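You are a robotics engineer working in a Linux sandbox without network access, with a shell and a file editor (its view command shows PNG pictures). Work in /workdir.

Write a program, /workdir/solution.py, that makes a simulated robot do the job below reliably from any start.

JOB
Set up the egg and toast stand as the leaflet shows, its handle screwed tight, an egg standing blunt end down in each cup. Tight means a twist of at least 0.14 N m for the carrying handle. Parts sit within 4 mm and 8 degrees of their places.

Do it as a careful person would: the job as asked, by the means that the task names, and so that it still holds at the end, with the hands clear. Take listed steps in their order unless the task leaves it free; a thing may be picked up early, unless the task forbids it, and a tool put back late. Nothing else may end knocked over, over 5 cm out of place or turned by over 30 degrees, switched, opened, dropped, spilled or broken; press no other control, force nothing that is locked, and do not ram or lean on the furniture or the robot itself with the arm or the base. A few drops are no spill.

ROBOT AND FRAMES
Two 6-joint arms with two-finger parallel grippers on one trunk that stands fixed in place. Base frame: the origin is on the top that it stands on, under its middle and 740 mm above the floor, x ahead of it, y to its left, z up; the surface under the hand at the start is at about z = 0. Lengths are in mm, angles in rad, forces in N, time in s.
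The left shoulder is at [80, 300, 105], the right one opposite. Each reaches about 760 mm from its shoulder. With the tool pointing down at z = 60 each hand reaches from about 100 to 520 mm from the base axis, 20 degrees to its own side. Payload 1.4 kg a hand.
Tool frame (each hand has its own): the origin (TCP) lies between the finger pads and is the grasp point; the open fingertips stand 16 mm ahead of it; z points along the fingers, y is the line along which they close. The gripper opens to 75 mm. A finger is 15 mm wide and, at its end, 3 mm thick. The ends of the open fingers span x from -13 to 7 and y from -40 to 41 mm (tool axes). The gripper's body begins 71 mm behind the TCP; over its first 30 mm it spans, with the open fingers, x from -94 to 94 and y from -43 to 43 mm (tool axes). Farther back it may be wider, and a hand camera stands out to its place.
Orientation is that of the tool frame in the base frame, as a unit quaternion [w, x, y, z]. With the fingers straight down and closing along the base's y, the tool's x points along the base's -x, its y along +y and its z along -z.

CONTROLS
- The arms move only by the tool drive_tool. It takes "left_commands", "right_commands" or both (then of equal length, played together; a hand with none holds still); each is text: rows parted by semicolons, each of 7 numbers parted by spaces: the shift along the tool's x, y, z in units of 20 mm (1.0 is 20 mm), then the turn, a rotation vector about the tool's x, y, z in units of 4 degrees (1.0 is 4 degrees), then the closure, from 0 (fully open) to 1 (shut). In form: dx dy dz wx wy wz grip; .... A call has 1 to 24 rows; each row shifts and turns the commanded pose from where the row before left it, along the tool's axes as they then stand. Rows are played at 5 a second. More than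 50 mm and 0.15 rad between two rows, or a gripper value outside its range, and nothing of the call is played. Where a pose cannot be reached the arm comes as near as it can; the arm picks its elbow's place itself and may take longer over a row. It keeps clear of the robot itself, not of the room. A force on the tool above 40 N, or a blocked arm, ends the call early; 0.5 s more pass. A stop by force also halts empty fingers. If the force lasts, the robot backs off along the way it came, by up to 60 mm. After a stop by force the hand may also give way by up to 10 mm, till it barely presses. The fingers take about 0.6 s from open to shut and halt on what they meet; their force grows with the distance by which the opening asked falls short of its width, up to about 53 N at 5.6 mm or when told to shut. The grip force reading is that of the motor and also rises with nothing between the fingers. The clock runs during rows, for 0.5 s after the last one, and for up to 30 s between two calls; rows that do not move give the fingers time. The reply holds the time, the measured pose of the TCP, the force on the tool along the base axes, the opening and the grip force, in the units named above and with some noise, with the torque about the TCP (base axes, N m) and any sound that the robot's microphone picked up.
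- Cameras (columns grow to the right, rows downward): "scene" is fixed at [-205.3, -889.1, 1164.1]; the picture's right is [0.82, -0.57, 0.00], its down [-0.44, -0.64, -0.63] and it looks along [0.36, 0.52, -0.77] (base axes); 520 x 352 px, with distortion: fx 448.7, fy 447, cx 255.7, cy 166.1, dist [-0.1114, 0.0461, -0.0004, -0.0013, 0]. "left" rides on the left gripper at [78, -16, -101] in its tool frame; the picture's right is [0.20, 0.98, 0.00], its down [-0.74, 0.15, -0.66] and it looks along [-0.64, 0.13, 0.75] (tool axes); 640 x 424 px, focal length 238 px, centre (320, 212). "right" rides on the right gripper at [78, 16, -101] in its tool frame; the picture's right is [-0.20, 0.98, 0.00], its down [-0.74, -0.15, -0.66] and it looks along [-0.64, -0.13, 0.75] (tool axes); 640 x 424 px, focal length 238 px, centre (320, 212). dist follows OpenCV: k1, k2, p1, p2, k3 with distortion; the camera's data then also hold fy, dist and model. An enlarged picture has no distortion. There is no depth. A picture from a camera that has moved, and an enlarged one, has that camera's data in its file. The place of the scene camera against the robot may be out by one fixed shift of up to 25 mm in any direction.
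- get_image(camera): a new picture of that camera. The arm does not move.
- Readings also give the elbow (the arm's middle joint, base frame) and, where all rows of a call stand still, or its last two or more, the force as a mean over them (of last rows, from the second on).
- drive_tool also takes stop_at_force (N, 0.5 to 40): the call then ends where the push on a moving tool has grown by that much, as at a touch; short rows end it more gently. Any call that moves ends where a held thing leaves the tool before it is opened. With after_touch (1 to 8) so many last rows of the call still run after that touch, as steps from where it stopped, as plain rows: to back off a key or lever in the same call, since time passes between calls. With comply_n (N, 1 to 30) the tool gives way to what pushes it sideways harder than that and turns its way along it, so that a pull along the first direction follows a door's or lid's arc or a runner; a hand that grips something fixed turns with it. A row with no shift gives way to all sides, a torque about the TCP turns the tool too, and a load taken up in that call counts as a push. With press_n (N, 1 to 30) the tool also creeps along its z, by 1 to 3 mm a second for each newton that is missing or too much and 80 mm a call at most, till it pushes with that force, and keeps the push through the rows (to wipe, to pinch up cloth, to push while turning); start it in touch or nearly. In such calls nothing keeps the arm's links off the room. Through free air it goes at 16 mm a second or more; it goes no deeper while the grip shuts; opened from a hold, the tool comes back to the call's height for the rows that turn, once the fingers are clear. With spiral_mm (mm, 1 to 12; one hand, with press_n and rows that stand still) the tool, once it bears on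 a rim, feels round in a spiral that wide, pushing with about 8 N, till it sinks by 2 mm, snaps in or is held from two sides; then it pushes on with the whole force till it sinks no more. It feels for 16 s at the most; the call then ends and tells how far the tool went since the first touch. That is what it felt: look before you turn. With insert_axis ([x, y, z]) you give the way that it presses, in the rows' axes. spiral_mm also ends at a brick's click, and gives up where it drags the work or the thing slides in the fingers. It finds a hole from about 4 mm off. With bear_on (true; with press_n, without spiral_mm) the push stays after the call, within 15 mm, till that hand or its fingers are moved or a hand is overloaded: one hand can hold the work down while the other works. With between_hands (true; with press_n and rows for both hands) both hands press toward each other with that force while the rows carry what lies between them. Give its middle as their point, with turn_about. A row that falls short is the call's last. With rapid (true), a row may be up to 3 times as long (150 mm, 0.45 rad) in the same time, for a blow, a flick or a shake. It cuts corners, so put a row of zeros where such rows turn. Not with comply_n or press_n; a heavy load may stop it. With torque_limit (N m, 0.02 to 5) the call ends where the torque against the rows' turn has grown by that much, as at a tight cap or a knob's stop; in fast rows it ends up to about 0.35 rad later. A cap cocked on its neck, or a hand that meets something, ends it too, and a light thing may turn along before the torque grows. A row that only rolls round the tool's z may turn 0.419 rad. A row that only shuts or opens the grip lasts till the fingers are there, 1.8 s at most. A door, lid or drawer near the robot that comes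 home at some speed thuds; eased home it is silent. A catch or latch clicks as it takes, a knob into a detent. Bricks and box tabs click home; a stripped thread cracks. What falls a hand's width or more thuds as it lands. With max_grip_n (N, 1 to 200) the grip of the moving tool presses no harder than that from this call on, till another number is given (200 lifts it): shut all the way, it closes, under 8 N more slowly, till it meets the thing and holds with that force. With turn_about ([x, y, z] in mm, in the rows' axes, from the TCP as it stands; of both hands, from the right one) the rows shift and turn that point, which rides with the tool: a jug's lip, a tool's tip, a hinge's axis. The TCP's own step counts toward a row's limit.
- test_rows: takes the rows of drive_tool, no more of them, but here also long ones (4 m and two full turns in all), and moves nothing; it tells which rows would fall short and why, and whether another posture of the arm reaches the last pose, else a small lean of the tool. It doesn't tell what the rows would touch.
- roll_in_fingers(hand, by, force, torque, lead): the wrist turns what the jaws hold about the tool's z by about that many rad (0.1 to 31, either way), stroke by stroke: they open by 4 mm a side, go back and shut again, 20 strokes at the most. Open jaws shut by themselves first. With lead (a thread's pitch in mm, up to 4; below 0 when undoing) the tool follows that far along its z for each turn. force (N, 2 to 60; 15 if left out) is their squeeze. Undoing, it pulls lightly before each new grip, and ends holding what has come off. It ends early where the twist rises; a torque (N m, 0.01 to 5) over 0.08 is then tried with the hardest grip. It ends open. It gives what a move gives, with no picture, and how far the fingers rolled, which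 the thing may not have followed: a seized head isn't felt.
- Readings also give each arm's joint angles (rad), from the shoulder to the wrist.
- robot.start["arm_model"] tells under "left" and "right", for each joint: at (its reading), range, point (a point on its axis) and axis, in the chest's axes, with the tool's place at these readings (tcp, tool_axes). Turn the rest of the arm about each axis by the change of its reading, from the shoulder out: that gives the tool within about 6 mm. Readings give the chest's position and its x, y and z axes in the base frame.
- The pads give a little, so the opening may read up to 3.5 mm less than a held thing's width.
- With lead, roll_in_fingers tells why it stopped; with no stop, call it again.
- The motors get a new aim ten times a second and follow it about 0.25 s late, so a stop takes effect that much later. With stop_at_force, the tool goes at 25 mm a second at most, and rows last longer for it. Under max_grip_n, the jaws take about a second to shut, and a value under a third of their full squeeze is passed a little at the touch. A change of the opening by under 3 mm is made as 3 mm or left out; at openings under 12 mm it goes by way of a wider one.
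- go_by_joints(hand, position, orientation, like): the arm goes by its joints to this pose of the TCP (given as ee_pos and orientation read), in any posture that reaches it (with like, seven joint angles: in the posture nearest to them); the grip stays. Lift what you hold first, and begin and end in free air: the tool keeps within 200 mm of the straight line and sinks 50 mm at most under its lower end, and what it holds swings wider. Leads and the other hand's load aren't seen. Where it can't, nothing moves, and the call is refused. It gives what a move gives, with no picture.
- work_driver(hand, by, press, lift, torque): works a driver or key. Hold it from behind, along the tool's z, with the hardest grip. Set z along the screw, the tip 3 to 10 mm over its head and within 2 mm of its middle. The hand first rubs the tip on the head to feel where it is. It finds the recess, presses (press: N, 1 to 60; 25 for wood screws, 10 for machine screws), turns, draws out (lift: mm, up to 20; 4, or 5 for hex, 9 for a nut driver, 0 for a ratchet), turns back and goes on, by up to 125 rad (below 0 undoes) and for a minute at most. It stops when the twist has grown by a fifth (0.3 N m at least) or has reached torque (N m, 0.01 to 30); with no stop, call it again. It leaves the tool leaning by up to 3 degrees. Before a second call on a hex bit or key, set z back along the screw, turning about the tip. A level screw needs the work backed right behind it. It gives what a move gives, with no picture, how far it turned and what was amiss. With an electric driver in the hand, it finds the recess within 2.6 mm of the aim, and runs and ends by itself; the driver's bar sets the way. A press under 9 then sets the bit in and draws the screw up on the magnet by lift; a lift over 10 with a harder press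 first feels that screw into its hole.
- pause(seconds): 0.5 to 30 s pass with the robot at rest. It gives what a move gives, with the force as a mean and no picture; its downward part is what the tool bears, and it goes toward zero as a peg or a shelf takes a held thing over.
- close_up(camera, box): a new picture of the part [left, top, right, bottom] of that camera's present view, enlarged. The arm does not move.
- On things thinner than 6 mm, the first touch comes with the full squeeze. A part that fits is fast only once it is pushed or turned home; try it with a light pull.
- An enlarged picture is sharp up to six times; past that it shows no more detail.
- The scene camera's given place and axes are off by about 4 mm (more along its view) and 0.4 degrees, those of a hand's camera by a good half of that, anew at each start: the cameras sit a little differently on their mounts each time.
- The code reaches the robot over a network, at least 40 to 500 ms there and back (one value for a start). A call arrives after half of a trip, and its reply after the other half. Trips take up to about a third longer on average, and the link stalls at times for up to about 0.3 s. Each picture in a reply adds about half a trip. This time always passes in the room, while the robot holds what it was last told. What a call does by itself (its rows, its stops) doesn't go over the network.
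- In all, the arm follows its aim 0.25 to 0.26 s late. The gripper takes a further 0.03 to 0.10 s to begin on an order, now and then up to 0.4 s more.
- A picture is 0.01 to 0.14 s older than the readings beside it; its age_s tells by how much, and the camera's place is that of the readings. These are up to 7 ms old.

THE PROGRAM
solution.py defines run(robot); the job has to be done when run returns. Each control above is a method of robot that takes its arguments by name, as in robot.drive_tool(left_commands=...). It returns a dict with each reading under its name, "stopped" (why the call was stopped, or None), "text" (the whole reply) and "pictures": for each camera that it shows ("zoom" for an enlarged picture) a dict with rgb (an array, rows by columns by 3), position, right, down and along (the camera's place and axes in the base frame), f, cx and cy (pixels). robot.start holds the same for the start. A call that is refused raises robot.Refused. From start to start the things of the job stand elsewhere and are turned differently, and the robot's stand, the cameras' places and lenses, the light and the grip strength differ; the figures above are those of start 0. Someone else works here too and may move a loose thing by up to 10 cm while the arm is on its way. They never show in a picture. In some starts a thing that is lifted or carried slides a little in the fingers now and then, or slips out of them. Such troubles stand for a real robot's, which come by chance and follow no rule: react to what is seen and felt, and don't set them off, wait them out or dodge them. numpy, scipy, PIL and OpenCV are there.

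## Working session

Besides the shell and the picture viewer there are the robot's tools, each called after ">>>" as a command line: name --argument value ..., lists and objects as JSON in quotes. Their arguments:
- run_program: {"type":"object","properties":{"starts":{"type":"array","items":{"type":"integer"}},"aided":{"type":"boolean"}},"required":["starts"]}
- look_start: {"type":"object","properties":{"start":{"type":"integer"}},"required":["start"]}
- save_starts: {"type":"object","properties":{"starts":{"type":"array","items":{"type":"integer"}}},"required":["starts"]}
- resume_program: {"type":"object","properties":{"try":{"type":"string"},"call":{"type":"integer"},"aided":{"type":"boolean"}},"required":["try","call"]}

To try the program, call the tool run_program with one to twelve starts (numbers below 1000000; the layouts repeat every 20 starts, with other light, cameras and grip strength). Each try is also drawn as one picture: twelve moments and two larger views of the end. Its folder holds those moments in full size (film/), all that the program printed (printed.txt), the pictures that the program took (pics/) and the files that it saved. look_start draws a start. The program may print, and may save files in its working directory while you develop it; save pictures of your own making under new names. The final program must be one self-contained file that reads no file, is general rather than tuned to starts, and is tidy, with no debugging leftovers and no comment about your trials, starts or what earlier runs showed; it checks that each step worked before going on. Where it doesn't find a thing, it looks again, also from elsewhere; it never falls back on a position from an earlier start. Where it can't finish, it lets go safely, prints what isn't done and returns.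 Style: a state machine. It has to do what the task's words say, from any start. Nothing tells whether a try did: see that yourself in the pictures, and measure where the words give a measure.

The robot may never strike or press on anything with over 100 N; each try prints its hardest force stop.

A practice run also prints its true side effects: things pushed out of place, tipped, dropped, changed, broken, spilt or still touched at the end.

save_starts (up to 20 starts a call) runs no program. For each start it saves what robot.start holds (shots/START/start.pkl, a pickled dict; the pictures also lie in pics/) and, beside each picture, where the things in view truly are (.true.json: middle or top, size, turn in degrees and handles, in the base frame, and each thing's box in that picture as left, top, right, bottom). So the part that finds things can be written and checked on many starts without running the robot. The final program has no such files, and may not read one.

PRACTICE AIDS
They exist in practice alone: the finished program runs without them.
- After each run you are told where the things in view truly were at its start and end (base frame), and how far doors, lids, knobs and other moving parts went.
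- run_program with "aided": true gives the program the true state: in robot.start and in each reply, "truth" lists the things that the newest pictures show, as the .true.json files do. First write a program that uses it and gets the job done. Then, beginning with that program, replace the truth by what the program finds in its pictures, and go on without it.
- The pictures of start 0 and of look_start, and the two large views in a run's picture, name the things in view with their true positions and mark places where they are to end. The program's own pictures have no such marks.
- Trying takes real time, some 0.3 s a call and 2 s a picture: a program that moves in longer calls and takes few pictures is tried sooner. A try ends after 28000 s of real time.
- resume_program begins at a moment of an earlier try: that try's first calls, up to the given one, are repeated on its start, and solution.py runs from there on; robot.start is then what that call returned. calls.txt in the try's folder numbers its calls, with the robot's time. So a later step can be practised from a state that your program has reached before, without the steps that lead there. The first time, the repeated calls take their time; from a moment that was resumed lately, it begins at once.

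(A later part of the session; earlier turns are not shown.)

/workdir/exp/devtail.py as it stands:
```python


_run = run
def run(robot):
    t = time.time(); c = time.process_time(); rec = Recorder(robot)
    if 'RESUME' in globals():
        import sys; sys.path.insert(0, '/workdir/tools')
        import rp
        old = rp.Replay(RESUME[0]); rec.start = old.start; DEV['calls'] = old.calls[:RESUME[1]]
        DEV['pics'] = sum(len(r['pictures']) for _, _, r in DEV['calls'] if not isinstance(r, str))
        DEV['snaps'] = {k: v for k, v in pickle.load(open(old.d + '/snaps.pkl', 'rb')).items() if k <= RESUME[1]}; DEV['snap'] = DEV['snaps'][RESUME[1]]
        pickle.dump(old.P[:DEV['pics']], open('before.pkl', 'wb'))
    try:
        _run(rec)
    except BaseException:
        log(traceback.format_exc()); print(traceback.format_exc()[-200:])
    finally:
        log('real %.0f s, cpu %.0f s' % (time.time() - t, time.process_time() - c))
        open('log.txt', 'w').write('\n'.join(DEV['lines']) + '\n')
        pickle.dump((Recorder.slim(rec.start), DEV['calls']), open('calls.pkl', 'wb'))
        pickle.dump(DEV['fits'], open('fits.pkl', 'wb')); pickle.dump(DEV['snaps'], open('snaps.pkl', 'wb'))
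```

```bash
        for roll, aside in ((1.3, 0), (0, 0), (-1.3, 0), (0.6, -70), (-0.6, 70), (1.3, -120)):
            target = world.frame("base")[:3, 3] if "base" in world.landmarks else between + aside * X
            view = self.view_from("right", target, 300, Z, roll)
            if "base" in world.landmarks or eyes.find_landmark(view, "base", square(between, 180), np.arange(0, 360, 3) * DEG):
                faced = faced or eyes.face_base(view)
                views.append(view)
            if faced and len(views) >= 3:
                return views
        world.landmarks.discard("base")
        raise Setback("the base is not to be seen")

    def follow_landmarks(self):
        """Sees whether the base and the trays are where they were, and follows one that was moved."""
        view = self.eyes.look("scene")
        for name, seen in self.eyes.orient(view).items():
            if seen is False:
                self.eyes.follow_landmark(view, name)
        for hand in SIDE:
            if self.world.held(hand):
                view = self.eyes.look(hand)
                if self.eyes.sight(view, "base") is False:
                    self.eyes.follow_landmark(view, "base")

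    def harvest(self, view):
        """Forgets the loose parts that a view shows to be gone, and notes the missing ones that stand in it."""
        world = self.world
        for part in [part for part in world.parts if part.frame == "table" and world.surveyed]:
            if self.eyes.share(view, part) > 0.85 and self.hands.spot(view, part, 5) is False:
                world.forget(part)
        for name, home in LOOSE.items():
            kind = KINDS[name]
            if world.missing(kind):
                fits = self.eyes.find_standing(view, kind, square(world.frame(home)[:3, 3], 380))
                world.parts += [Part(kind, "table", fit.pose) for fit in fits[:world.missing(kind)]]

    def standing_parts(self, kinds, places):
        """Looks over the trays for the parts that stand loose, and then from above some places."""
        world = self.world
        for home in sorted({LOOSE[kind.name] for kind in kinds}):
            self.harvest(self.view("scene", apply(world.frame(home), box((-300, 190), (-200, 200), (0, 100)))))
        for place in places:
            if any(world.missing(kind) for kind in kinds):
                self.harvest(self.view_from("left" if place[1] > 0 else "right", place, 300))

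    def lost_part(self, kind, place):
        """Looks from several sides for a part that stands in a seat, stands loose or has fallen near a place."""
        world, hand = self.world, "left" if place[1] > 0 else "right"
        across, around = unit(np.cross(Z, place - ARM_FOOT[hand])), place + box((-150, 150), (-150, 150), (0, 70))
        views = [self.view_from(hand, place, 270, Z + 0.35 * side * across) for side in (1, -1)]
        self.motion.park(hand)
        views.append(self.view("scene", around))
        for seat in world.free_seats(kind):
            part = Part(kind, seat.frame, seat.pose)
            if seat.frame != "table" and world.missing(kind) and self.eyes.refit(
                    part, views, self.hands.looseness(part) + spread([1, 1, 3], 0.01), support=0.68):
                seat.part = part
                world.parts.append(part)
        fit = world.missing(kind) and self.eyes.find_fallen(views, kind, square(place, 150))
        if fit:
            log("FALLEN", kind.name, apply(fit.pose, kind.shape.middle), tilt_of(fit.pose) / DEG, bearing(fit.pose[:3, 2]) / DEG, fit.supports, fit=(fit, views))  # DEV
            world.parts.append(Part(kind, "table", fit.pose))
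        for view in views if world.missing(kind) else []:
            self.harvest(view)

    def places(self, kind):
        """Where to look for a part, the likeliest places first."""
        world = self.world
        first = world.last_seen.get(kind.name, world.frame(LOOSE.get(kind.name, "rack"))[:3, 3] - 60 * X)
        others = [world.frame(name)[:3, 3] * [1, 1, 0] + step for name, steps in (
            ("tray", [(50, 0, 0), (-110, 0, 0), (-280, -50, 0), (-60, -170, 0)]),
            ("base", [(40, 0, 0), (-150, 90, 0)]), ("rack", [(40, 0, 0), (-140, 0, 0)])) for step in steps]
        return [first] + sorted((place for place in others if length(place - first) > 60), key=lambda p: length(p - first))


# ---------------------------------------------------------------- the job

MOST_TRIES, MOST_SETBACKS, MOST_INSPECTIONS = 9, 30, 3
EASY = 6.5      # a plan that costs less is not worth a way by a second seat


class Job:
    """The state machine. Each state is a method that returns the next one."""

    def __init__(self, robot):
        self.robot, self.world = robot, World(robot.start)
        self.motion, self.eyes = Motion(robot, self.world), Eyes(robot, self.world)
        self.hands = Hands(self.world, self.motion, self.eyes)
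        self.search = Search(self.world, self.motion, self.eyes, self.hands)
        self.wanted = self.plan = None      # the seat to be filled next, and the move that is under way for it
        self.twists, self.tight = [], False
        self.setbacks = self.placings = self.inspections = 0

    def run(self):
        state = self.wake
        state = dev_begin(self) or state  # DEV
        while state:
            log("==", state.__name__)  # DEV
            dev_state(self, state)  # DEV
            try:
                state = state()
            except (Setback, self.robot.Refused) as setback:
                print(f"Setback: {setback}")
                log("SETBACK", setback)  # DEV
                self.setbacks += 1
                endings = {self.give_up: self.finish, self.finish: self.report}
                state = endings.get(state, self.recover if self.setbacks < MOST_SETBACKS else self.give_up)

    # ---- planning and judging

    def stages(self, kind, parts):
        """Seats in which a part can be left to be grasped anew, each with an extra cost."""
        for seat in self.world.free_seats(kind):
            if seat.frame == "rack" and kind.name == "spoon":
                yield from ((3, replace(seat, pose=seat.pose @ turn(Z, yaw))) for yaw in np.arange(4) * math.pi / 4)
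            else:
                yield 0 if seat.frame == "base" else 3, seat
        for hand in SIDE:
            for spot in self.world.free_spots(hand, parts):
                if kind.name in ("handle", "salt pot", "cup"):
                    yield 3, Seat(kind, "table", shift(spot))
                if kind.name != "egg" or parts[0].is_fallen():
                    foot_outward = bearing(spot - ARM_FOOT[hand]) - math.pi / 2
                    yield 25, Seat(kind, "table", standing(*spot, foot_outward) @ resting(kind.shape, X, kind.falls[0]))

    def next_move(self, seat, parts):
        """The best plan that brings one of some parts to a seat, or else to where it can be grasped anew."""
        direct = self.hands.best_plan(parts, seat)
        best = (direct.cost if direct else np.inf, direct)
        for extra, stage in self.stages(seat.kind, parts) if best[0] > EASY else []:
            first = extra + EASY < best[0] and stage is not seat and self.hands.best_plan(parts, stage)
            if first:
                second = self.hands.best_plan([Part(seat.kind, stage.frame, stage.pose)], seat)
                onward = second.cost if second else 20 if first.part.frame == "table" else np.inf
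                best = min(best, (extra + first.cost + onward, first), key=lambda item: item[0])
        return best[1]

    def sits_right(self, seat):
        error = inverse(seat.pose) @ seat.part.pose
        turned = abs(wrap(yaw_of(error), math.pi)) if seat.kind.turns < ROUND else 0.0
        log("SEATED", seat.kind.name, True, error[:3, 3], tilt_of(error) / DEG, turned / DEG)  # DEV
        if seat.kind.name == "handle":
            return self.tight and error[2, 3] < 1.5 and tilt_of(error) < 4 * DEG
        return length(error[:2, 3]) < 3.5 and error[2, 3] < 4 and max(tilt_of(error), turned) < 7 * DEG

    # ---- states

    def wake(self):
        for hand in SIDE:
            self.motion.relax(hand)
        return self.survey

    def survey(self):
        """Finds the trays, the base and the parts. Seeing the base from several sides also calibrates both arms."""
        world, search = self.world, self.search
        search.trays()
        for seat in world.holders:
            seat.part = Part(seat.kind, seat.frame, seat.pose)
        world.parts = [seat.part for seat in world.holders]
        for view in search.base()[::-1]:
            search.harvest(view)
        for roll in (-1.2, 0.3):
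            search.harvest(search.view_from("left", world.frame("base")[:3, 3], 280, Z + 0.7 * Y, roll))
        self.motion.park("left")
        for kind in (KINDS[name] for name in LOOSE):
            if world.missing(kind):
                search.standing_parts([kind], search.places(kind)[:5])
        world.holders += [Seat(egg.kind, "table", egg.pose, 4, part=egg) for egg in world.parts if egg.kind.name == "egg"]
        world.surveyed = True
        return self.choose

    def choose(self):
        """Picks the next seat, inner and far ones first, and plans a move toward filling it."""
        world = self.world
        seats = [seat for seat in world.seats if not seat.done and seat.tries < MOST_TRIES and world.can_take(seat)]
        if not seats:
            return self.inspect
        seat = self.wanted = min((seat for seat in seats if seat.kind is seats[0].kind), key=lambda seat: (
            abs(seat.pose[0, 3]), -length(world.pose(seat)[:3, 3] - ARM_FOOT["right"])))
        seat.tries += 1
        if seat.kind.name == "handle" and seat.part:
            return self.screw
        if world.missing(seat.kind) and seat.tries < MOST_TRIES - 2 and seat.kind not in world.given_up:
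            return self.look_for_part
        if seat.part and self.sits_right(seat):
            seat.done = True
            return self.choose
        parts = [part for part in world.parts if part.kind is seat.kind
                 and not any(other.done and other.part is part for other in world.seats)]
        astray = [part for part in parts if part.frame == "base" or part.is_fallen()]
        self.plan = self.next_move(seat, [seat.part] if seat.part else astray[:1] or parts) if parts else None
        if not self.plan and astray and len(parts) > 1 and not seat.part:
            self.plan = self.next_move(seat, [part for part in parts if part is not astray[0]])
        if not self.plan:
            log("NO OPTIONS", seat.kind.name)  # DEV
            seat.tries = MOST_TRIES
            return self.choose
        log("PLAN", seat.kind.name, self.plan.hand, self.plan.width, round(180 - tilt_of(self.plan.grasp) / DEG), self.plan.grasp[:3, 3], "to", self.plan.seat.frame, self.plan.seat.pose[:2, 3], round(tilt_of(self.plan.seat.pose) / DEG), self.plan.seat is not seat, self.plan.cost)  # DEV
        return self.fetch

    def look_for_part(self):
        world, kind = self.world, self.wanted.kind
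        for place in self.search.places(kind):
            self.search.lost_part(kind, place)
            if not world.missing(kind):
                return self.choose
        print(f"A {kind.name} is nowhere to be seen.")
        world.given_up.append(kind)
        return self.choose

    def fetch(self):
        self.motion.park(OTHER[self.plan.hand])
        self.placings = 0
        self.hands.pick(self.plan)
        return self.place

    def place(self):
        hand, part, seat, hands = self.plan.hand, self.plan.part, self.plan.seat, self.hands
        self.placings += 1
        goal = hands.carry(hand, seat)
        if seat.frame == "table":
            hands.set_down(hand, goal)
        else:
            hands.insert(hand, goal)
            hands.push_home(hand, goal)
        hands.release(hand, seat.frame)
        self.world.occupy(part)
        if seat is self.world.seats[0]:
            return self.screw
        hands.withdraw(hand, part)
        return self.check

    def screw(self):
        """Turns the handle down its stud, stroke by stroke, till it is seen to be down and felt to be tight."""
        hands, part = self.hands, self.wanted.part
        part.width = part.kind.grasps[0].width
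        hand = max(SIDE, key=lambda hand: len(hands.stroke(hand, part)))
        stroke = hands.stroke(hand, part)
        if len(stroke) < 5:
            raise Setback("the handle is too far off to be turned")
        self.plan = Plan(0, hand, part, stroke[len(stroke) // 2], part.width, self.wanted)
        at_knob = [h for h in SIDE if length((self.world.frame(h) - self.world.pose(part) @ self.plan.grasp)[:3, 3]) < 15]
        if hand not in at_knob:
            for other in at_knob:
                hands.withdraw(other, part)
            self.motion.park(OTHER[hand])
            hands.reach_for(self.plan)
        for _ in range(300 // len(stroke)):
            hands.wind_back(hand, part, stroke)
            if not hands.examine(part, [hand]):
                self.world.forget(part)
                raise Setback("the handle is not on its stud")
            self.tight = hands.wind_on(hand, part, stroke, self.twists)
            if self.tight:
                self.motion.open(hand, opening(part.width, TAKING_SLACK))
                hands.withdraw(hand, part)
                return self.check
        raise Setback("the handle does not get tight")

    def check(self):
        """Sees whether the part that was let go stands as it should."""
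        part, seat = self.plan.part, self.plan.seat
        if self.hands.examine(part, [*SIDE, "scene"]) is False:
            self.world.forget(part)
            raise Setback(f"the {part.kind.name} is not where it was let go")
        seat.done = seat is self.wanted and seat.part is part and self.sits_right(seat)
        return self.choose

    def recover(self):
        """Gets the hands clear, and finds out what they still hold and what has been moved."""
        world, motion = self.world, self.motion
        if not world.surveyed:
            return self.survey
        working = self.plan.hand if self.plan else "right"
        for hand in (OTHER[working], working):
            arm, part = world.arms[hand], world.held(hand)
            if part:
                motion.close(hand, part.kind.squeeze, rows=12)
                part.width = arm.gap
                if arm.gap < 2.2:
                    log("LOST", part.kind.name, world.pose(part)[:3, 3])  # DEV
                    world.forget(part)
            elif arm.closure == 1:
                motion.open(hand, opening(arm.gap, LEAVING_SLACK))
            if hand == working and world.frame(hand)[2, 3] < BASE_TOP + TALLEST + 20:
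                motion.rise(hand, 35, stride=5, free=False)
            if not world.held(hand):
                motion.park(hand)
        self.search.follow_landmarks()
        if world.held(working):
            return self.place if self.placings % 2 or not self.placings else self.divert
        return self.choose

    def divert(self):
        """Finds another seat for a held part that would not go into the one that it was meant for."""
        plan = self.plan
        rated = [(extra + self.hands.aim(plan.hand, stage)[0], stage)
                 for extra, stage in self.stages(plan.part.kind, [plan.part]) if stage is not plan.seat]
        cost, plan.seat = min(rated, key=lambda item: item[0], default=(np.inf, plan.seat))
        if np.isfinite(cost) and self.placings < 4:
            return self.place
        self.hands.lay_aside(plan.hand)
        return self.choose

    def inspect(self):
        """Looks at the stand from several sides, and goes back to whatever does not sit right."""
        world = self.world
        self.inspections += 1
        middle = apply(world.frame("base"), 35 * Z)
        around = apply(world.frame("base"), box((-135, 135), (-90, 90), (0, 100)))
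        views = [self.search.view_from(hand, middle, 270, side, around=around)
                 for hand, side in (("left", Z + Y), ("right", Z - 0.7 * X), ("right", Z - 0.9 * Y))]
        self.motion.park("right")
        views.append(self.search.view("scene", around))
        for seat in [seat for seat in world.seats if seat.done]:
            if self.hands.measure(seat.part, views) is False:
                world.forget(seat.part)
            seat.done = seat.done and self.sits_right(seat)
        log("FINAL", "".join("x" if seat.done else "-" for seat in world.seats))  # DEV
        mendable = any(not seat.done and seat.tries < MOST_TRIES and world.can_take(seat) for seat in world.seats)
        return self.choose if mendable and self.inspections < MOST_INSPECTIONS else self.finish

    def give_up(self):
        for hand in SIDE:
            if self.world.held(hand):
                self.hands.lay_aside(hand)
        return self.finish

    def finish(self):
        for hand in SIDE:
            self.motion.park(hand)
        return self.report

    def report(self):
        undone = [seat.kind.name for seat in self.world.seats if not seat.done]
        print("Not done: " + ", ".join(undone) + "." if undone else "The stand is set up.")


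def run(robot):
    Job(robot).run()
EOF
python3 - <<'EOF'
import sys; sys.path[:0]=['/workdir/tools']
from ed import *
sub(5,'self.last_seen, self.surveyed = {}, False','self.last_seen, self.given_up, self.surveyed = {}, [], False')
sub(9,'seat.kind not in world.given_up','seat.kind.name not in world.given_up')
sub(9,'world.given_up.append(kind)','world.given_up.append(kind.name)')
sub(5,'''    def free_seats(self, kind):
        return [seat for seat in self.seats + self.holders if seat.kind is kind and not seat.part]
''','''    def occupy(self, part):
        for seat in self.free_seats(part.kind):
            if length((self.pose(seat) - self.pose(part))[:3, 3]) < 10:
                seat.part = part

    def can_take(self, seat):
        """Whether a seat is there to be filled: an egg's only once its cup stands."""
        return seat.kind.name != "egg" or seat.frame != "base" or self.seats[self.seats.index(seat) - len(CUP_HOLES)].done

    def free_seats(self, kind):
        return [seat for seat in self.seats + self.holders if seat.kind is kind and not seat.part and self.can_take(seat)]
''')
sub(6,'''    def settle(self, hand, pose, tolerance=1.2):
        for _ in range(4):''','''    def settle(self, hand, pose, tolerance, free=True):
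        for _ in range(3):''')
sub(6,'self.slide(hand, pose, stride=4)','self.slide(hand, pose, stride=4, free=free)')
sub(6,'def close(self, hand, squeeze):','def close(self, hand, squeeze, rows=4):')
sub(6,'[arm.q + arm.lag[:, 0]] * 3, max_grip_n','[arm.q + arm.lag[:, 0]] * rows, max_grip_n')
sub(6,'elif abs(goal - arm.q).max() < 0.02:','elif abs(goal - arm.q).max() < (0.005 if part else 0.04):')
sub(8,'''    def release(self''','''    def lay_aside(self, hand):
        """Puts the held part down in a free place, however it is held."""
        world, motion, part = self.world, self.motion, self.world.held(hand)
        spot = world.free_spots(hand, [part])[0]
        tool = shift(spot) @ pointing(bearing(spot - ARM_FOOT[hand]), 0.2)
        under = (placed(tool @ part.pose, part.kind.shape.bulk) @ [0, 0, 1, -1]).min()
        tool = raised(tool, max(spot[2] - under, FINGERTIP + 3))
        motion.travel(hand, self.calibration.joints(hand, raised(tool, 30)))
        motion.slide(hand, tool, stride=3, free=False)
        self.release(hand, "table")
        motion.rise(hand, 60)
        world.forget(part)

    def release(self''')
between('/workdir/exp/devhead.py',"DEV['snaps'] = {}",'def dev_begin','''DEV['snaps'] = {}
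SKIP = (); DROPS = {}; DEV['drops'] = {}
def dev_drop(hands, hand, when):
    """own fault injection: DROPS = {(kind, 'lift'|'carry', nth): tool offset or None}"""
    part = hands.world.held(hand); key = (part.kind.name, when); n = DEV['drops'][key] = DEV['drops'].get(key, 0) + 1
    if (*key, n) in DROPS:
        m, move = hands.motion, DROPS[(*key, n)]
        if move is not None:
            m.rise(hand, move[2]); T = hands.world.frame(hand)
            m.slide(hand, shift([move[0], move[1], 0]) @ turned_about(T, T[:3, 3], np.array(move[3:], float)), stride=15)
        log('DROP', part.kind.name, hands.world.pose(part)[:3, 3]); m.open(hand, part.width + 9); m.close(hand, part.kind.squeeze, 8)
def dev_state(job, state):
    w = job.world
    if state.__name__ == 'choose':
        for i, s in enumerate(w.seats):
            if (s.kind.name in SKIP or i in SKIP) and not s.done: s.tries = 99
    class P(pickle.Pickler):
        def persistent_id(self, o): return o.name if isinstance(o, Kind) else o.__name__ if isinstance(o, type) and globals().get(o.__name__) is o and o.__module__ == __name__ else None
    import io; f = io.BytesIO()
    P(f).dump((w.__dict__, {k: v for k, v in job.__dict__.items() if k not in ('robot', 'world', 'motion', 'eyes', 'hands', 'search')}, DEV['drops']))
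    DEV['snaps'].setdefault(len(DEV['calls']), (state.__name__, f.getvalue()))
def dev_restore(job, s):
    class U(pickle.Unpickler):
        def persistent_load(self, name): return KINDS.get(name) or globals()[name]
    import io; world, rest, DEV['drops'] = U(io.BytesIO(s[1])).load(); w = job.world
    w.calibration.__dict__.update(world.pop('calibration').__dict__); w.__dict__.update(world); job.__dict__.update(rest)
    for seat in w.seats: seat.tries %= 99
    return getattr(job, s[0])
''')
sub('/workdir/tools/sum.py',"'LOST','FINAL')","'LOST','FINAL','FALLEN','DROP')")
EOF
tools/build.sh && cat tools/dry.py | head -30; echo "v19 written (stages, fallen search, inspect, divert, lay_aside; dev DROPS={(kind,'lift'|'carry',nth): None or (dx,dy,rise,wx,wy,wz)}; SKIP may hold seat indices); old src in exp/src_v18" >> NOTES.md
```

```text
# dry run with an ideal robot and stale pictures
import pickle,sys,os
sys.path.insert(0,'/workdir/exp')
from sol import *
import sol
class R:
    class Refused(Exception): pass
    def __init__(s,n):
        s.start=pickle.load(open(f'/workdir/shots/{n}/start.pkl','rb')); s.r=dict(s.start,pictures={},text='',stopped=None); s.T={h:forward(h,Arm(h,s.start).q) for h in SIDE}
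        s.M={h:Arm(h,s.start).mount for h in SIDE}
    def drive_tool(s,**k):
        for h in SIDE:
            for row in k.get(h+'_commands','').split(';') if h+'_commands' in k else []:
                x=np.array(row.split(),float); s.T[h]=s.T[h]@twist(x[:6]*np.repeat([20,4*DEG],3)); s.r['time']+=0.2; s.r[h+'_finger_gap']=75*(1-x[6])
            s.r[h+'_ee_pos']=s.T[h][:3,3].tolist(); s.r[h+'_orientation']=Rotation.from_matrix(s.T[h][:3,:3]).as_quat()[[3,0,1,2]].tolist()
        s.r['time']+=0.7; return dict(s.r)
    def pic(s,c):
        p=dict(s.start['pictures'][c])
        if c in SIDE: T=s.T[c]@s.M[c]; p.update(position=T[:3,3],right=T[:3,0],down=T[:3,1],along=T[:3,2])
        return p
    def get_image(s,camera): return dict(pictures={camera:s.pic(camera)})
    def close_up(s,camera,box): return dict(pictures={'zoom':s.pic(camera)})
    def __getattr__(s,n): return lambda **k: dict(s.r)
if __name__=='__main__':
    try: sol.run(Recorder(R(int(sys.argv[1]) if sys.argv[1:] else 4)))
    finally: print('\n'.join(DEV['lines'][-25:]))
```

```bash
cd /workdir && wc -l src/* && cat tools/build.sh && ls tools exp runs
```

```text
Resume: RESUME=("12:11",call) in an exp file (call must be a state boundary, "==" lines in log.txt) + resume_program. SKIP=(kinds) skips steps. tools/fits.py run cols width ids draws logged fits; tools/tw.py truth_job(layout); tools/planall.py.
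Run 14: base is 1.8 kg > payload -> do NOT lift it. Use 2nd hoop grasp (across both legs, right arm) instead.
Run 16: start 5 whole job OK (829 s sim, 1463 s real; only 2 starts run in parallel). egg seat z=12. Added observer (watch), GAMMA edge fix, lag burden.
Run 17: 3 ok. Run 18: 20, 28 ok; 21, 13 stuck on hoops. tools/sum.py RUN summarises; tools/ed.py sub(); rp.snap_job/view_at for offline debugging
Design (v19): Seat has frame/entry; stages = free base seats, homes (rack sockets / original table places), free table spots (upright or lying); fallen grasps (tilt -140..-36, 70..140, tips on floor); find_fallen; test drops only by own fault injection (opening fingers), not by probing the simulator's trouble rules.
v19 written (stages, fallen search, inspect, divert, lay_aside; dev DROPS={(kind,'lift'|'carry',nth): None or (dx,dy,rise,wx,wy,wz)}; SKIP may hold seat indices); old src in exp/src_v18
   162 src/1_geometry.py
   205 src/2_shapes.py
   250 src/3_vision.py
    96 src/4_calibration.py
   342 src/5_world.py
   205 src/6_motion.py
   240 src/7_eyes.py
   326 src/8_hands.py
   379 src/9_job.py
  2205 total
#!/bin/bash
# dev build: tools/build.sh [experiment files]; clean build: tools/build.sh final
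cd /workdir
if [ "$1" = final ]; then cat src/[0-9]*.py | grep -v '# DEV$' > solution.py
else cat src/[0-9]*.py exp/devhead.py "$@" > exp/sol.py; cat exp/sol.py exp/devtail.py > solution.py; fi
python3 -m py_compile solution.py
exp:
cal3.pkl
cal4.py
cal4n.pkl
core0.py
devhead.py
devtail.py
dv.py
e1.py
e2.py
e3.py
e4.py
e5.py
e6.py
e7.py
e8.py
lib0.py
sol.py
src_v18
vis0.py
x.py

runs:
002_start4
003_start4
004_start4
005_start4
006_start4
007_start4
008_start4
009_start4
010_start13
010_start17
010_start2
010_start9
011_start0
011_start11
012_start11
013_start11
014_start11
015_start13
015_start2
016_start0
016_start1
016_start3
016_start5
017_start13
017_start3
018_start13
018_start20
018_start21
018_start28

tools:
__pycache__
build.sh
dry.py
ed.py
fits.py
lagdata.py
mont.py
planall.py
planhoops.py
rp.py
slides.py
sum.py
tw.py
```

```bash
cd /workdir && cat src/1_* src/2_*
```

```text
"""Sets up the egg and toast stand in the leaflet's order: handle, hoops, salt pot, cups, eggs, spoons.

Lengths are in mm and angles in rad. Poses are 4x4 matrices in the robot's base frame.
"""
import copy
import math
from dataclasses import dataclass

import cv2
import numpy as np
from scipy import ndimage
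from scipy.spatial import ConvexHull, KDTree
from scipy.spatial.transform import Rotation

# ---------------------------------------------------------------- poses

DEG = math.pi / 180
X, Y, Z = np.eye(3)


def unit(v):
    return v / np.maximum(np.linalg.norm(v, axis=-1, keepdims=True), 1e-9)


def length(v):
    return np.linalg.norm(v, axis=-1)


def wrap(angle, period=2 * math.pi):
    return (angle + period / 2) % period - period / 2


def shift(p):
    p = np.asarray(p, float)
    T = np.tile(np.eye(4), p.shape[:-1] + (1, 1))
    T[..., :3, 3] = p
    return T


def turn(axis, angle=1.0):
    w = np.asarray(angle, float)[..., None] * axis
    T = np.tile(np.eye(4), w.shape[:-1] + (1, 1))
    T[..., :3, :3] = Rotation.from_rotvec(w.reshape(-1, 3)).as_matrix().reshape(w.shape[:-1] + (3, 3))
    return T


def inverse(T):
    return np.linalg.inv(T)


def apply(T, points):
    """Moves one point or rows of points by one pose or by a stack of poses."""
    points = np.asarray(points, float)
    if points.ndim == 1:
        return T[..., :3, :3] @ points + T[..., :3, 3]
    return points @ np.swapaxes(T[..., :3, :3], -1, -2) + T[..., None, :3, 3]


def twist(x):
    """The pose of a shift x[:3] and a rotation vector x[3:]."""
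    T = turn(x[..., 3:])
    T[..., :3, 3] = x[..., :3]
    return T


def untwist(T):
    return np.concatenate([T[..., :3, 3], Rotation.from_matrix(T[..., :3, :3]).as_rotvec()], -1)


def raised(T, height):
    return shift(np.asarray(height, float)[..., None] * Z) @ T


def turned_about(T, point, axis, angle=1.0):
    return shift(point) @ turn(axis, angle) @ shift(-np.asarray(point, float)) @ T


def standing(x, y, z, yaw=0.0):
    return shift([x, y, z]) @ turn(Z, yaw)


def yaw_of(T):
    return math.atan2(T[1, 0] - T[0, 1], T[0, 0] + T[1, 1])


def tilt_of(T):
    return math.acos(min(1.0, max(-1.0, T[2, 2])))


def bearing(v):
    return math.atan2(v[1], v[0])


def spread(shifts, turns, frame=None):
    """The covariance of a twist, from standard deviations along and about the axes of a frame."""
    cov = np.diag(np.r_[np.broadcast_to(shifts, 3), np.broadcast_to(turns, 3)] ** 2.0)
    if frame is None:
        return cov
    R, p = frame[:3, :3], frame[:3, 3]
    A = np.block([[R, np.cross(p, R.T).T], [np.zeros((3, 3)), R]])
    return A @ cov @ A.T


# ---------------------------------------------------------------- arm kinematics
# Joints: yaw, shoulder, elbow, wrist pitch, wrist side swing, roll.

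SIDE = {"left": 1.0, "right": -1.0}
OTHER = {"left": "right", "right": "left"}
ARM_FOOT = {hand: np.array([60.0, 300 * side, 105.0]) for hand, side in SIDE.items()}
JOINT_MIN = np.array([-2.58, -1.535, 0.36, -1.535, -1.535, -2.059])
JOINT_MAX = np.array([2.58, 2.059, 3.054, 1.535, 1.535, 2.059])
SHOULDER, UPPER_ARM, WRIST = 20.0, 264.0, 74.0
FOREARM = np.array([-60.0, 0, 245.0])
HAND = np.array([44.0, 0, 166.3])
POINT_DOWN = np.diag([-1.0, 1, -1, 1])


def arm_frames(hand, q):
    """The frames of shoulder, elbow, wrist pitch, wrist swing and tool."""
    shoulder = shift(ARM_FOOT[hand]) @ turn(Z, q[..., 0]) @ shift(SHOULDER * X) @ turn(Y, q[..., 1])
    elbow = shoulder @ shift(UPPER_ARM * Z) @ turn(Y, q[..., 2])
    pitch = elbow @ shift(FOREARM) @ turn(Y, q[..., 3])
    swing = pitch @ shift(WRIST * Z) @ turn(X, q[..., 4])
    return shoulder, elbow, pitch, swing, swing @ turn(Z, q[..., 5]) @ shift(HAND)


def forward(hand, q):
    return arm_frames(hand, q)[-1]


def backward(hand, T):
    """The joint angles of one tool pose or many; NaN where the arm is too short."""
    w = apply(T, -HAND) - ARM_FOOT[hand]
    yaw = np.arctan2(w[..., 1], w[..., 0])
    R = turn(Z, -yaw) @ T
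    swing = -np.arcsin(np.clip(R[..., 1, 2], -1, 1))
    slope = np.arctan2(R[..., 0, 2], R[..., 2, 2]) % (2 * math.pi)
    roll = np.arctan2(R[..., 1, 0], R[..., 1, 1])
    r = np.hypot(w[..., 0], w[..., 1]) - SHOULDER - WRIST * np.sin(slope)
    z = w[..., 2] - WRIST * np.cos(slope)
    fore = length(FOREARM)
    c = (r * r + z * z - UPPER_ARM ** 2 - fore ** 2) / (2 * UPPER_ARM * fore)
    bend = np.arccos(np.where(abs(c) <= 1, c, np.nan))
    shoulder = np.arctan2(r, z) - np.arctan2(fore * np.sin(bend), UPPER_ARM + fore * c)
    elbow = bend - math.atan2(FOREARM[0], FOREARM[2])
    return np.stack([yaw, shoulder, elbow, slope - shoulder - elbow, swing, roll], -1)


def joint_room(q):
    """How far the nearest joint is from its end, negative if out of reach; a nearly straight elbow counts little."""
    return np.nan_to_num(np.minimum((q - JOINT_MIN) * [1, 1, 0.3, 1, 1, 1], JOINT_MAX - q).min(-1), nan=-1.0)


def pointing(azimuth, tilt, roll=0.0):
    """The tool pointing down, tilted toward an azimuth; without roll its camera is on the low side."""
    return turn(Z, azimuth) @ turn(Y, -np.asarray(tilt, float)) @ POINT_DOWN @ turn(Z, roll)


def grid(*axes):
    return [a.ravel() for a in np.meshgrid(*axes, indexing="ij")]


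# ---------------------------------------------------------------- shapes
# A part's frame has its origin under its middle and z along its axis; hoops and spoon bowls lie in x-z.

ANYHOW, BRIGHTER, OFF_GREEN = [(0, 0, 0)] * 2, [(1, 0, 0)] * 2, [(0.3, 0.9, 0)] * 2
ONTO_WOOD = [(0.9, 0.4, 0), (0, 0.6, 0.2)]


def ring(radius, z, count=48, centre=(0, 0)):
    a = np.arange(count) * 2 * math.pi / count
    return np.stack([centre[0] + radius * np.cos(a), centre[1] + radius * np.sin(a), np.full(count, float(z))], 1)


def lathe(*profile, count=48):
    return np.vstack([ring(radius, z, count) for z, radius in profile])


def balls(points, radius):
    points = np.asarray(points, float).reshape(-1, 3)
    return np.column_stack([points, np.broadcast_to(radius, len(points))])


def box(xs, ys, zs):
    return np.stack(grid(xs, ys, zs), 1).astype(float)


def polygon(points):
    """The indices of the convex outline of flat points, counterclockwise."""
    return cv2.convexHull(points.astype(np.float32), returnPoints=False)[:, 0]


class Shape:
    """Something to look for: convex pieces and sharp lines, with balls that stand for it in collision tests.

    The contrasts tell how the tones may change outward over a line and over a piece's outline.
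    """

    def __init__(self, pieces, lines=None, bulk=None, contrasts=(ANYHOW, ANYHOW), spacing=2.5, roughness=0.1):
        self.pieces, self.bulk, self.contrasts, self.spacing = pieces, bulk, np.array(contrasts, float), spacing
        self.lines = lines if lines is not None else (np.zeros((0, 3)), np.zeros((0, 3)))
        self.roughness = spread(roughness, roughness / 150)
        points = np.vstack(self.pieces)
        self.corners = box(*np.stack([points.min(0), points.max(0)], 1))
        self.middle = self.corners.mean(0)
        self.lowest = -np.inf

    def above(self, height):
        """The same shape with all below a height sunk out of sight."""
        shape = copy.copy(self)
        shape.lowest = height
        return shape

    def edges(self, eye):
        """Points on the edges that an eye in the shape's frame sees, lines first, and the edges' directions there."""
        along = unit(self.middle - eye)
        across = unit(np.cross(along, X if abs(along[0]) < 0.8 else Y))
        axes = np.stack([across, np.cross(along, across), along], 1)

        def flat(points):
            seen = (points - eye) @ axes
            return 1000 * seen[:, :2] / seen[:, 2:]

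        outlines = [piece[polygon(flat(piece))] for piece in self.pieces]
        outlines.sort(key=lambda outline: length(outline.mean(0) - eye))
        points, directions = [self.lines[0]], [self.lines[1]]
        for i, outline in enumerate(outlines):
            loop = np.vstack([outline, outline[:1]])
            run = np.r_[0, np.cumsum(length(np.diff(flat(loop), axis=0)))] * length(self.middle - eye) / 1000
            at = np.arange(0.5, run[-1] - 0.5, self.spacing)
            before, here, after = (np.stack([np.interp(at + d, run, c) for c in loop.T], 1) for d in (-0.5, 0, 0.5))
            seen = np.ones(len(at), bool)
            for nearer in outlines[:i]:
                corners = flat(nearer)
                sides, to = np.roll(corners, -1, 0) - corners, flat(here)[:, None] - corners
                seen &= (sides[:, 0] * to[..., 1] - sides[:, 1] * to[..., 0] < -length(sides)).any(1)
            points.append(here[seen])
            directions.append(unit(before - after)[seen])
        return np.vstack(points), np.vstack(directions)


class Wire(Shape):
    """A round wire along a path, with flat ends."""

    def __init__(self, path, radius):
        self.path, self.radius = path, radius
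        self.run = unit(np.gradient(path, axis=0))
        puff = radius * np.vstack([np.eye(3), -np.eye(3)])
        pieces = [(path[i:i + 7, None] + puff).reshape(-1, 3) for i in range(0, len(path) - 1, 6)]
        super().__init__(pieces, bulk=balls(path[1:-1], radius))

    def edges(self, eye):
        seen = np.cumsum(length(np.cross(self.run, unit(self.path - eye))) ** 2 * 1.3)
        apart = 1 + np.flatnonzero(np.diff(seen[:-1].astype(int)))
        path, run = self.path[apart], self.run[apart]
        side = self.radius * unit(np.cross(run, path - eye))
        points, directions = [path + side, path - side], [run, run]
        for end in self.path[[0, -1]]:
            facing = unit((eye - end) * [1, 1, 0]) * np.sign(eye[2] - end[2])
            outward = apply(turn(Z, np.linspace(-0.7, 0.7, 7)), facing)
            points.append(end + 0.72 * self.radius * outward)
            directions.append(np.cross(Z, outward))
        return np.vstack(points), np.vstack(directions)


def circles(*specs):
    """Lines along level circles, each given as x, y, z, radius."""
    counts = [int(12 + 1.3 * spec[3]) for spec in specs]
    points = [ring(radius, z, n, (x, y)) for (x, y, z, radius), n in zip(specs, counts)]
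    return np.vstack(points), np.vstack([np.cross(Z, ring(1, 0, n)) for n in counts])


def slab(half, bottom, top, corner):
    return np.vstack([ring(corner, z, 16, (half - corner) * quarter) for quarter in QUARTERS for z in (bottom, top)])


def hoop_path():
    leg = np.array([[30.0, 0, z] for z in np.linspace(0, 52.5, 19)[:-1]])
    a = np.linspace(0, math.pi, 33)
    arch = np.stack([30 * np.cos(a), 0 * a, 52.5 + 30 * np.sin(a)], 1)
    return np.vstack([leg, arch, leg[::-1] * [-1, 1, 1]])


def egg_profile():
    a = np.linspace(0, math.pi / 2, 12)
    return [*zip(23 - 23.5 * np.cos(a[2:]), 21 * np.sin(a[2:])), *zip(23 + 31.5 * np.sin(a), 21 * np.cos(a))]


def spoon_bowl():
    a = np.linspace(0, math.pi, 21)
    return lathe(*zip(87 - 18 * np.cos(a), 12 * np.sin(a)), count=32) * [1, 0.2, 1]


# The base's frame lies in the middle of its top, a tray's under its middle. The rack is the tray with sockets.
BASE_TOP, BASE_THICKNESS, HOLE_DEPTH, STUD_HEIGHT = 24.0, 18.0, 16.0, 10.0
TRAY_FLOOR, TRAY_RIM = 4.0, 9.0
BASE_HALF, TRAY_HALF = np.array([123.0, 76.0]), np.array([154.5, 139.7])
QUARTERS = [(1, 1), (1, -1), (-1, 1), (-1, -1)]
CUP_HOLES = [(93 * a, 40 * b, 0, 15.5) for a, b in QUARTERS]
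SPOON_HOLES = [(38 * a, 59 * b, 0, 5) for a, b in QUARTERS]
HOOP_HOLES = [[(x, y, 0, 3) for y in (30, -30)] for x in (-48, -25, 25, 48)]
SALT_HOLE = (0, -54, 0, 14.5)
RACK_HOOPS = [standing(77.5, y, TRAY_FLOOR) for y in (-42.5, 2.5, 47.5, 92.5)]
RACK_SPOONS = [standing(-95.5, y, TRAY_FLOOR, math.pi / 2) for y in (-92.5, -32.5, 27.5, 87.5)]


def base_shape(holes):
    return Shape([slab(BASE_HALF, -BASE_THICKNESS, 0, 25)], circles(*holes) if holes else None,
                 contrasts=(ONTO_WOOD, ANYHOW), spacing=10)


def holes_alone(holes, contrast):
    return Shape([circles(*holes)[0]], circles(*holes), contrasts=(contrast, ANYHOW), spacing=np.inf)


TRAY = Shape([slab(TRAY_HALF, 0, TRAY_RIM, 12)], contrasts=(ANYHOW, OFF_GREEN), spacing=6, roughness=1.0)
HOOP = Wire(hoop_path(), 2.5)
HANDLE = Shape([lathe((0, 11), (12, 11)), lathe((12, 5), (80, 5)), lathe((80, 9), (85, 14), (107, 14), (115, 8.5))],
               circles((0, 0, 12, 11)),
               bulk=np.vstack([balls(lathe((2, 9), (10, 9), (87, 12), (96, 12), (106, 12), (113, 7), count=14), 2),
                               balls(lathe(*[(z, 0) for z in range(16, 84, 6)], count=1), 5.5)]))
SALT = Shape([lathe((0, 13.5), (0.5, 14), (52, 14), (58, 8))], circles((0, 0, 58, 8)), spacing=2.0,
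             bulk=balls(lathe((2, 12), (18, 12), (34, 12), (50, 12), (56, 6), count=12), 2))
CUP = Shape([lathe((0, 14.3), (0.7, 15), (20, 15)), lathe((20, 15), (28, 22.5), (42, 22.5))], circles((0, 0, 42, 19)),
            bulk=np.vstack([balls(lathe((2, 13), count=12), 2), balls(lathe((30, 20.5), (40, 20.5), count=20), 2)]))
EGG = Shape([lathe(*egg_profile())], bulk=balls([[0, 0, 21.5], [0, 0, 29], [0, 0, 38]], [21.3, 20.5, 16.7]))
SPOON = Shape([lathe((0, 3.8), (0.7, 4.5), (59, 4.5), (60, 3.5), count=24), spoon_bowl()], spacing=1.8,
              bulk=np.vstack([balls(lathe(*[(z, 0) for z in range(4, 70, 6)], count=1), 4.5),
                              balls(ring(1, 0, 16)[:, [0, 2, 1]] * [10, 0, 16] + 87 * Z, 2.2)]))

# The gripper in the tool's frame; a finger's y counts outward from its pad.
FULL_GAP, FINGERTIP = 75.0, 16.0
FINGER = [np.array([[x, y, z] for z, back, thick in part for x in (8, back) for y in (0, thick)], float)
          for part in ([(FINGERTIP, -4, 3.5), (0, -18, 7), (-20, -37, 11.5)],
                       [(-20, -37, 11.5), (-40, -63, 18)],
                       [(-40, -63, 18), (-54, -96, 24), (-80, -96, 24)])]
PALM = box((-96, 8), (-44, 44), (-64, -112))
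CAMERA_PLACE = {hand: np.array([87, -16 * side, -113]) for hand, side in SIDE.items()}
GRIPPER_BODY = {hand: [PALM, lathe((-90, 31), (-200, 31), count=8) - 44 * X, box((-15, 80), (-18, 18), (-112, -131)),
                       apply(shift(place) @ turn(Y, -0.7), box((-13, 13), (-14, 14), (-13, 13)))]
                for hand, place in CAMERA_PLACE.items()}
POLE = balls([[0, 0, z] for z in range(20, 500, 60)], 45)


def finger_pieces(gap):
    return [(piece + Y * gap / 2) * [1, side, 1] for piece in FINGER for side in (1, -1)]


def placed(T, bulk):
    """Moves balls by one pose or by a stack of poses."""
    centres = apply(T, bulk[:, :3])
    return np.concatenate([centres, np.broadcast_to(bulk[:, 3:], centres.shape[:-1] + (1,))], -1)


def arm_bulk(hand, q):
    """Balls for an arm's foot and upper arm, for its forearm and wrist, and for its gripper."""
    shoulder, elbow, _, swing, tool = arm_frames(hand, q)
    foot = np.broadcast_to(shift(ARM_FOOT[hand]), tool.shape)
    gripper = balls([[-44, 0, -125], [-20, 0, -80], [-68, 0, -80], [-25, 0, -35], [0, 0, -5], CAMERA_PLACE[hand]],
                    [45, 62, 62, 52, 42, 22])
    return (np.concatenate([placed(foot, balls([[0, 0, -70], [0, 0, 0]], 55)),
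                            placed(shoulder, balls(np.linspace(60 * Z, UPPER_ARM * Z, 4), 48))], -2),
            np.concatenate([placed(elbow, balls(np.linspace([-50, 0, 50], FOREARM, 4), 44)),
                            placed(swing, balls([[0, 0, 0], [-60, 0, 0]], 45))], -2),
            placed(tool, gripper))
```

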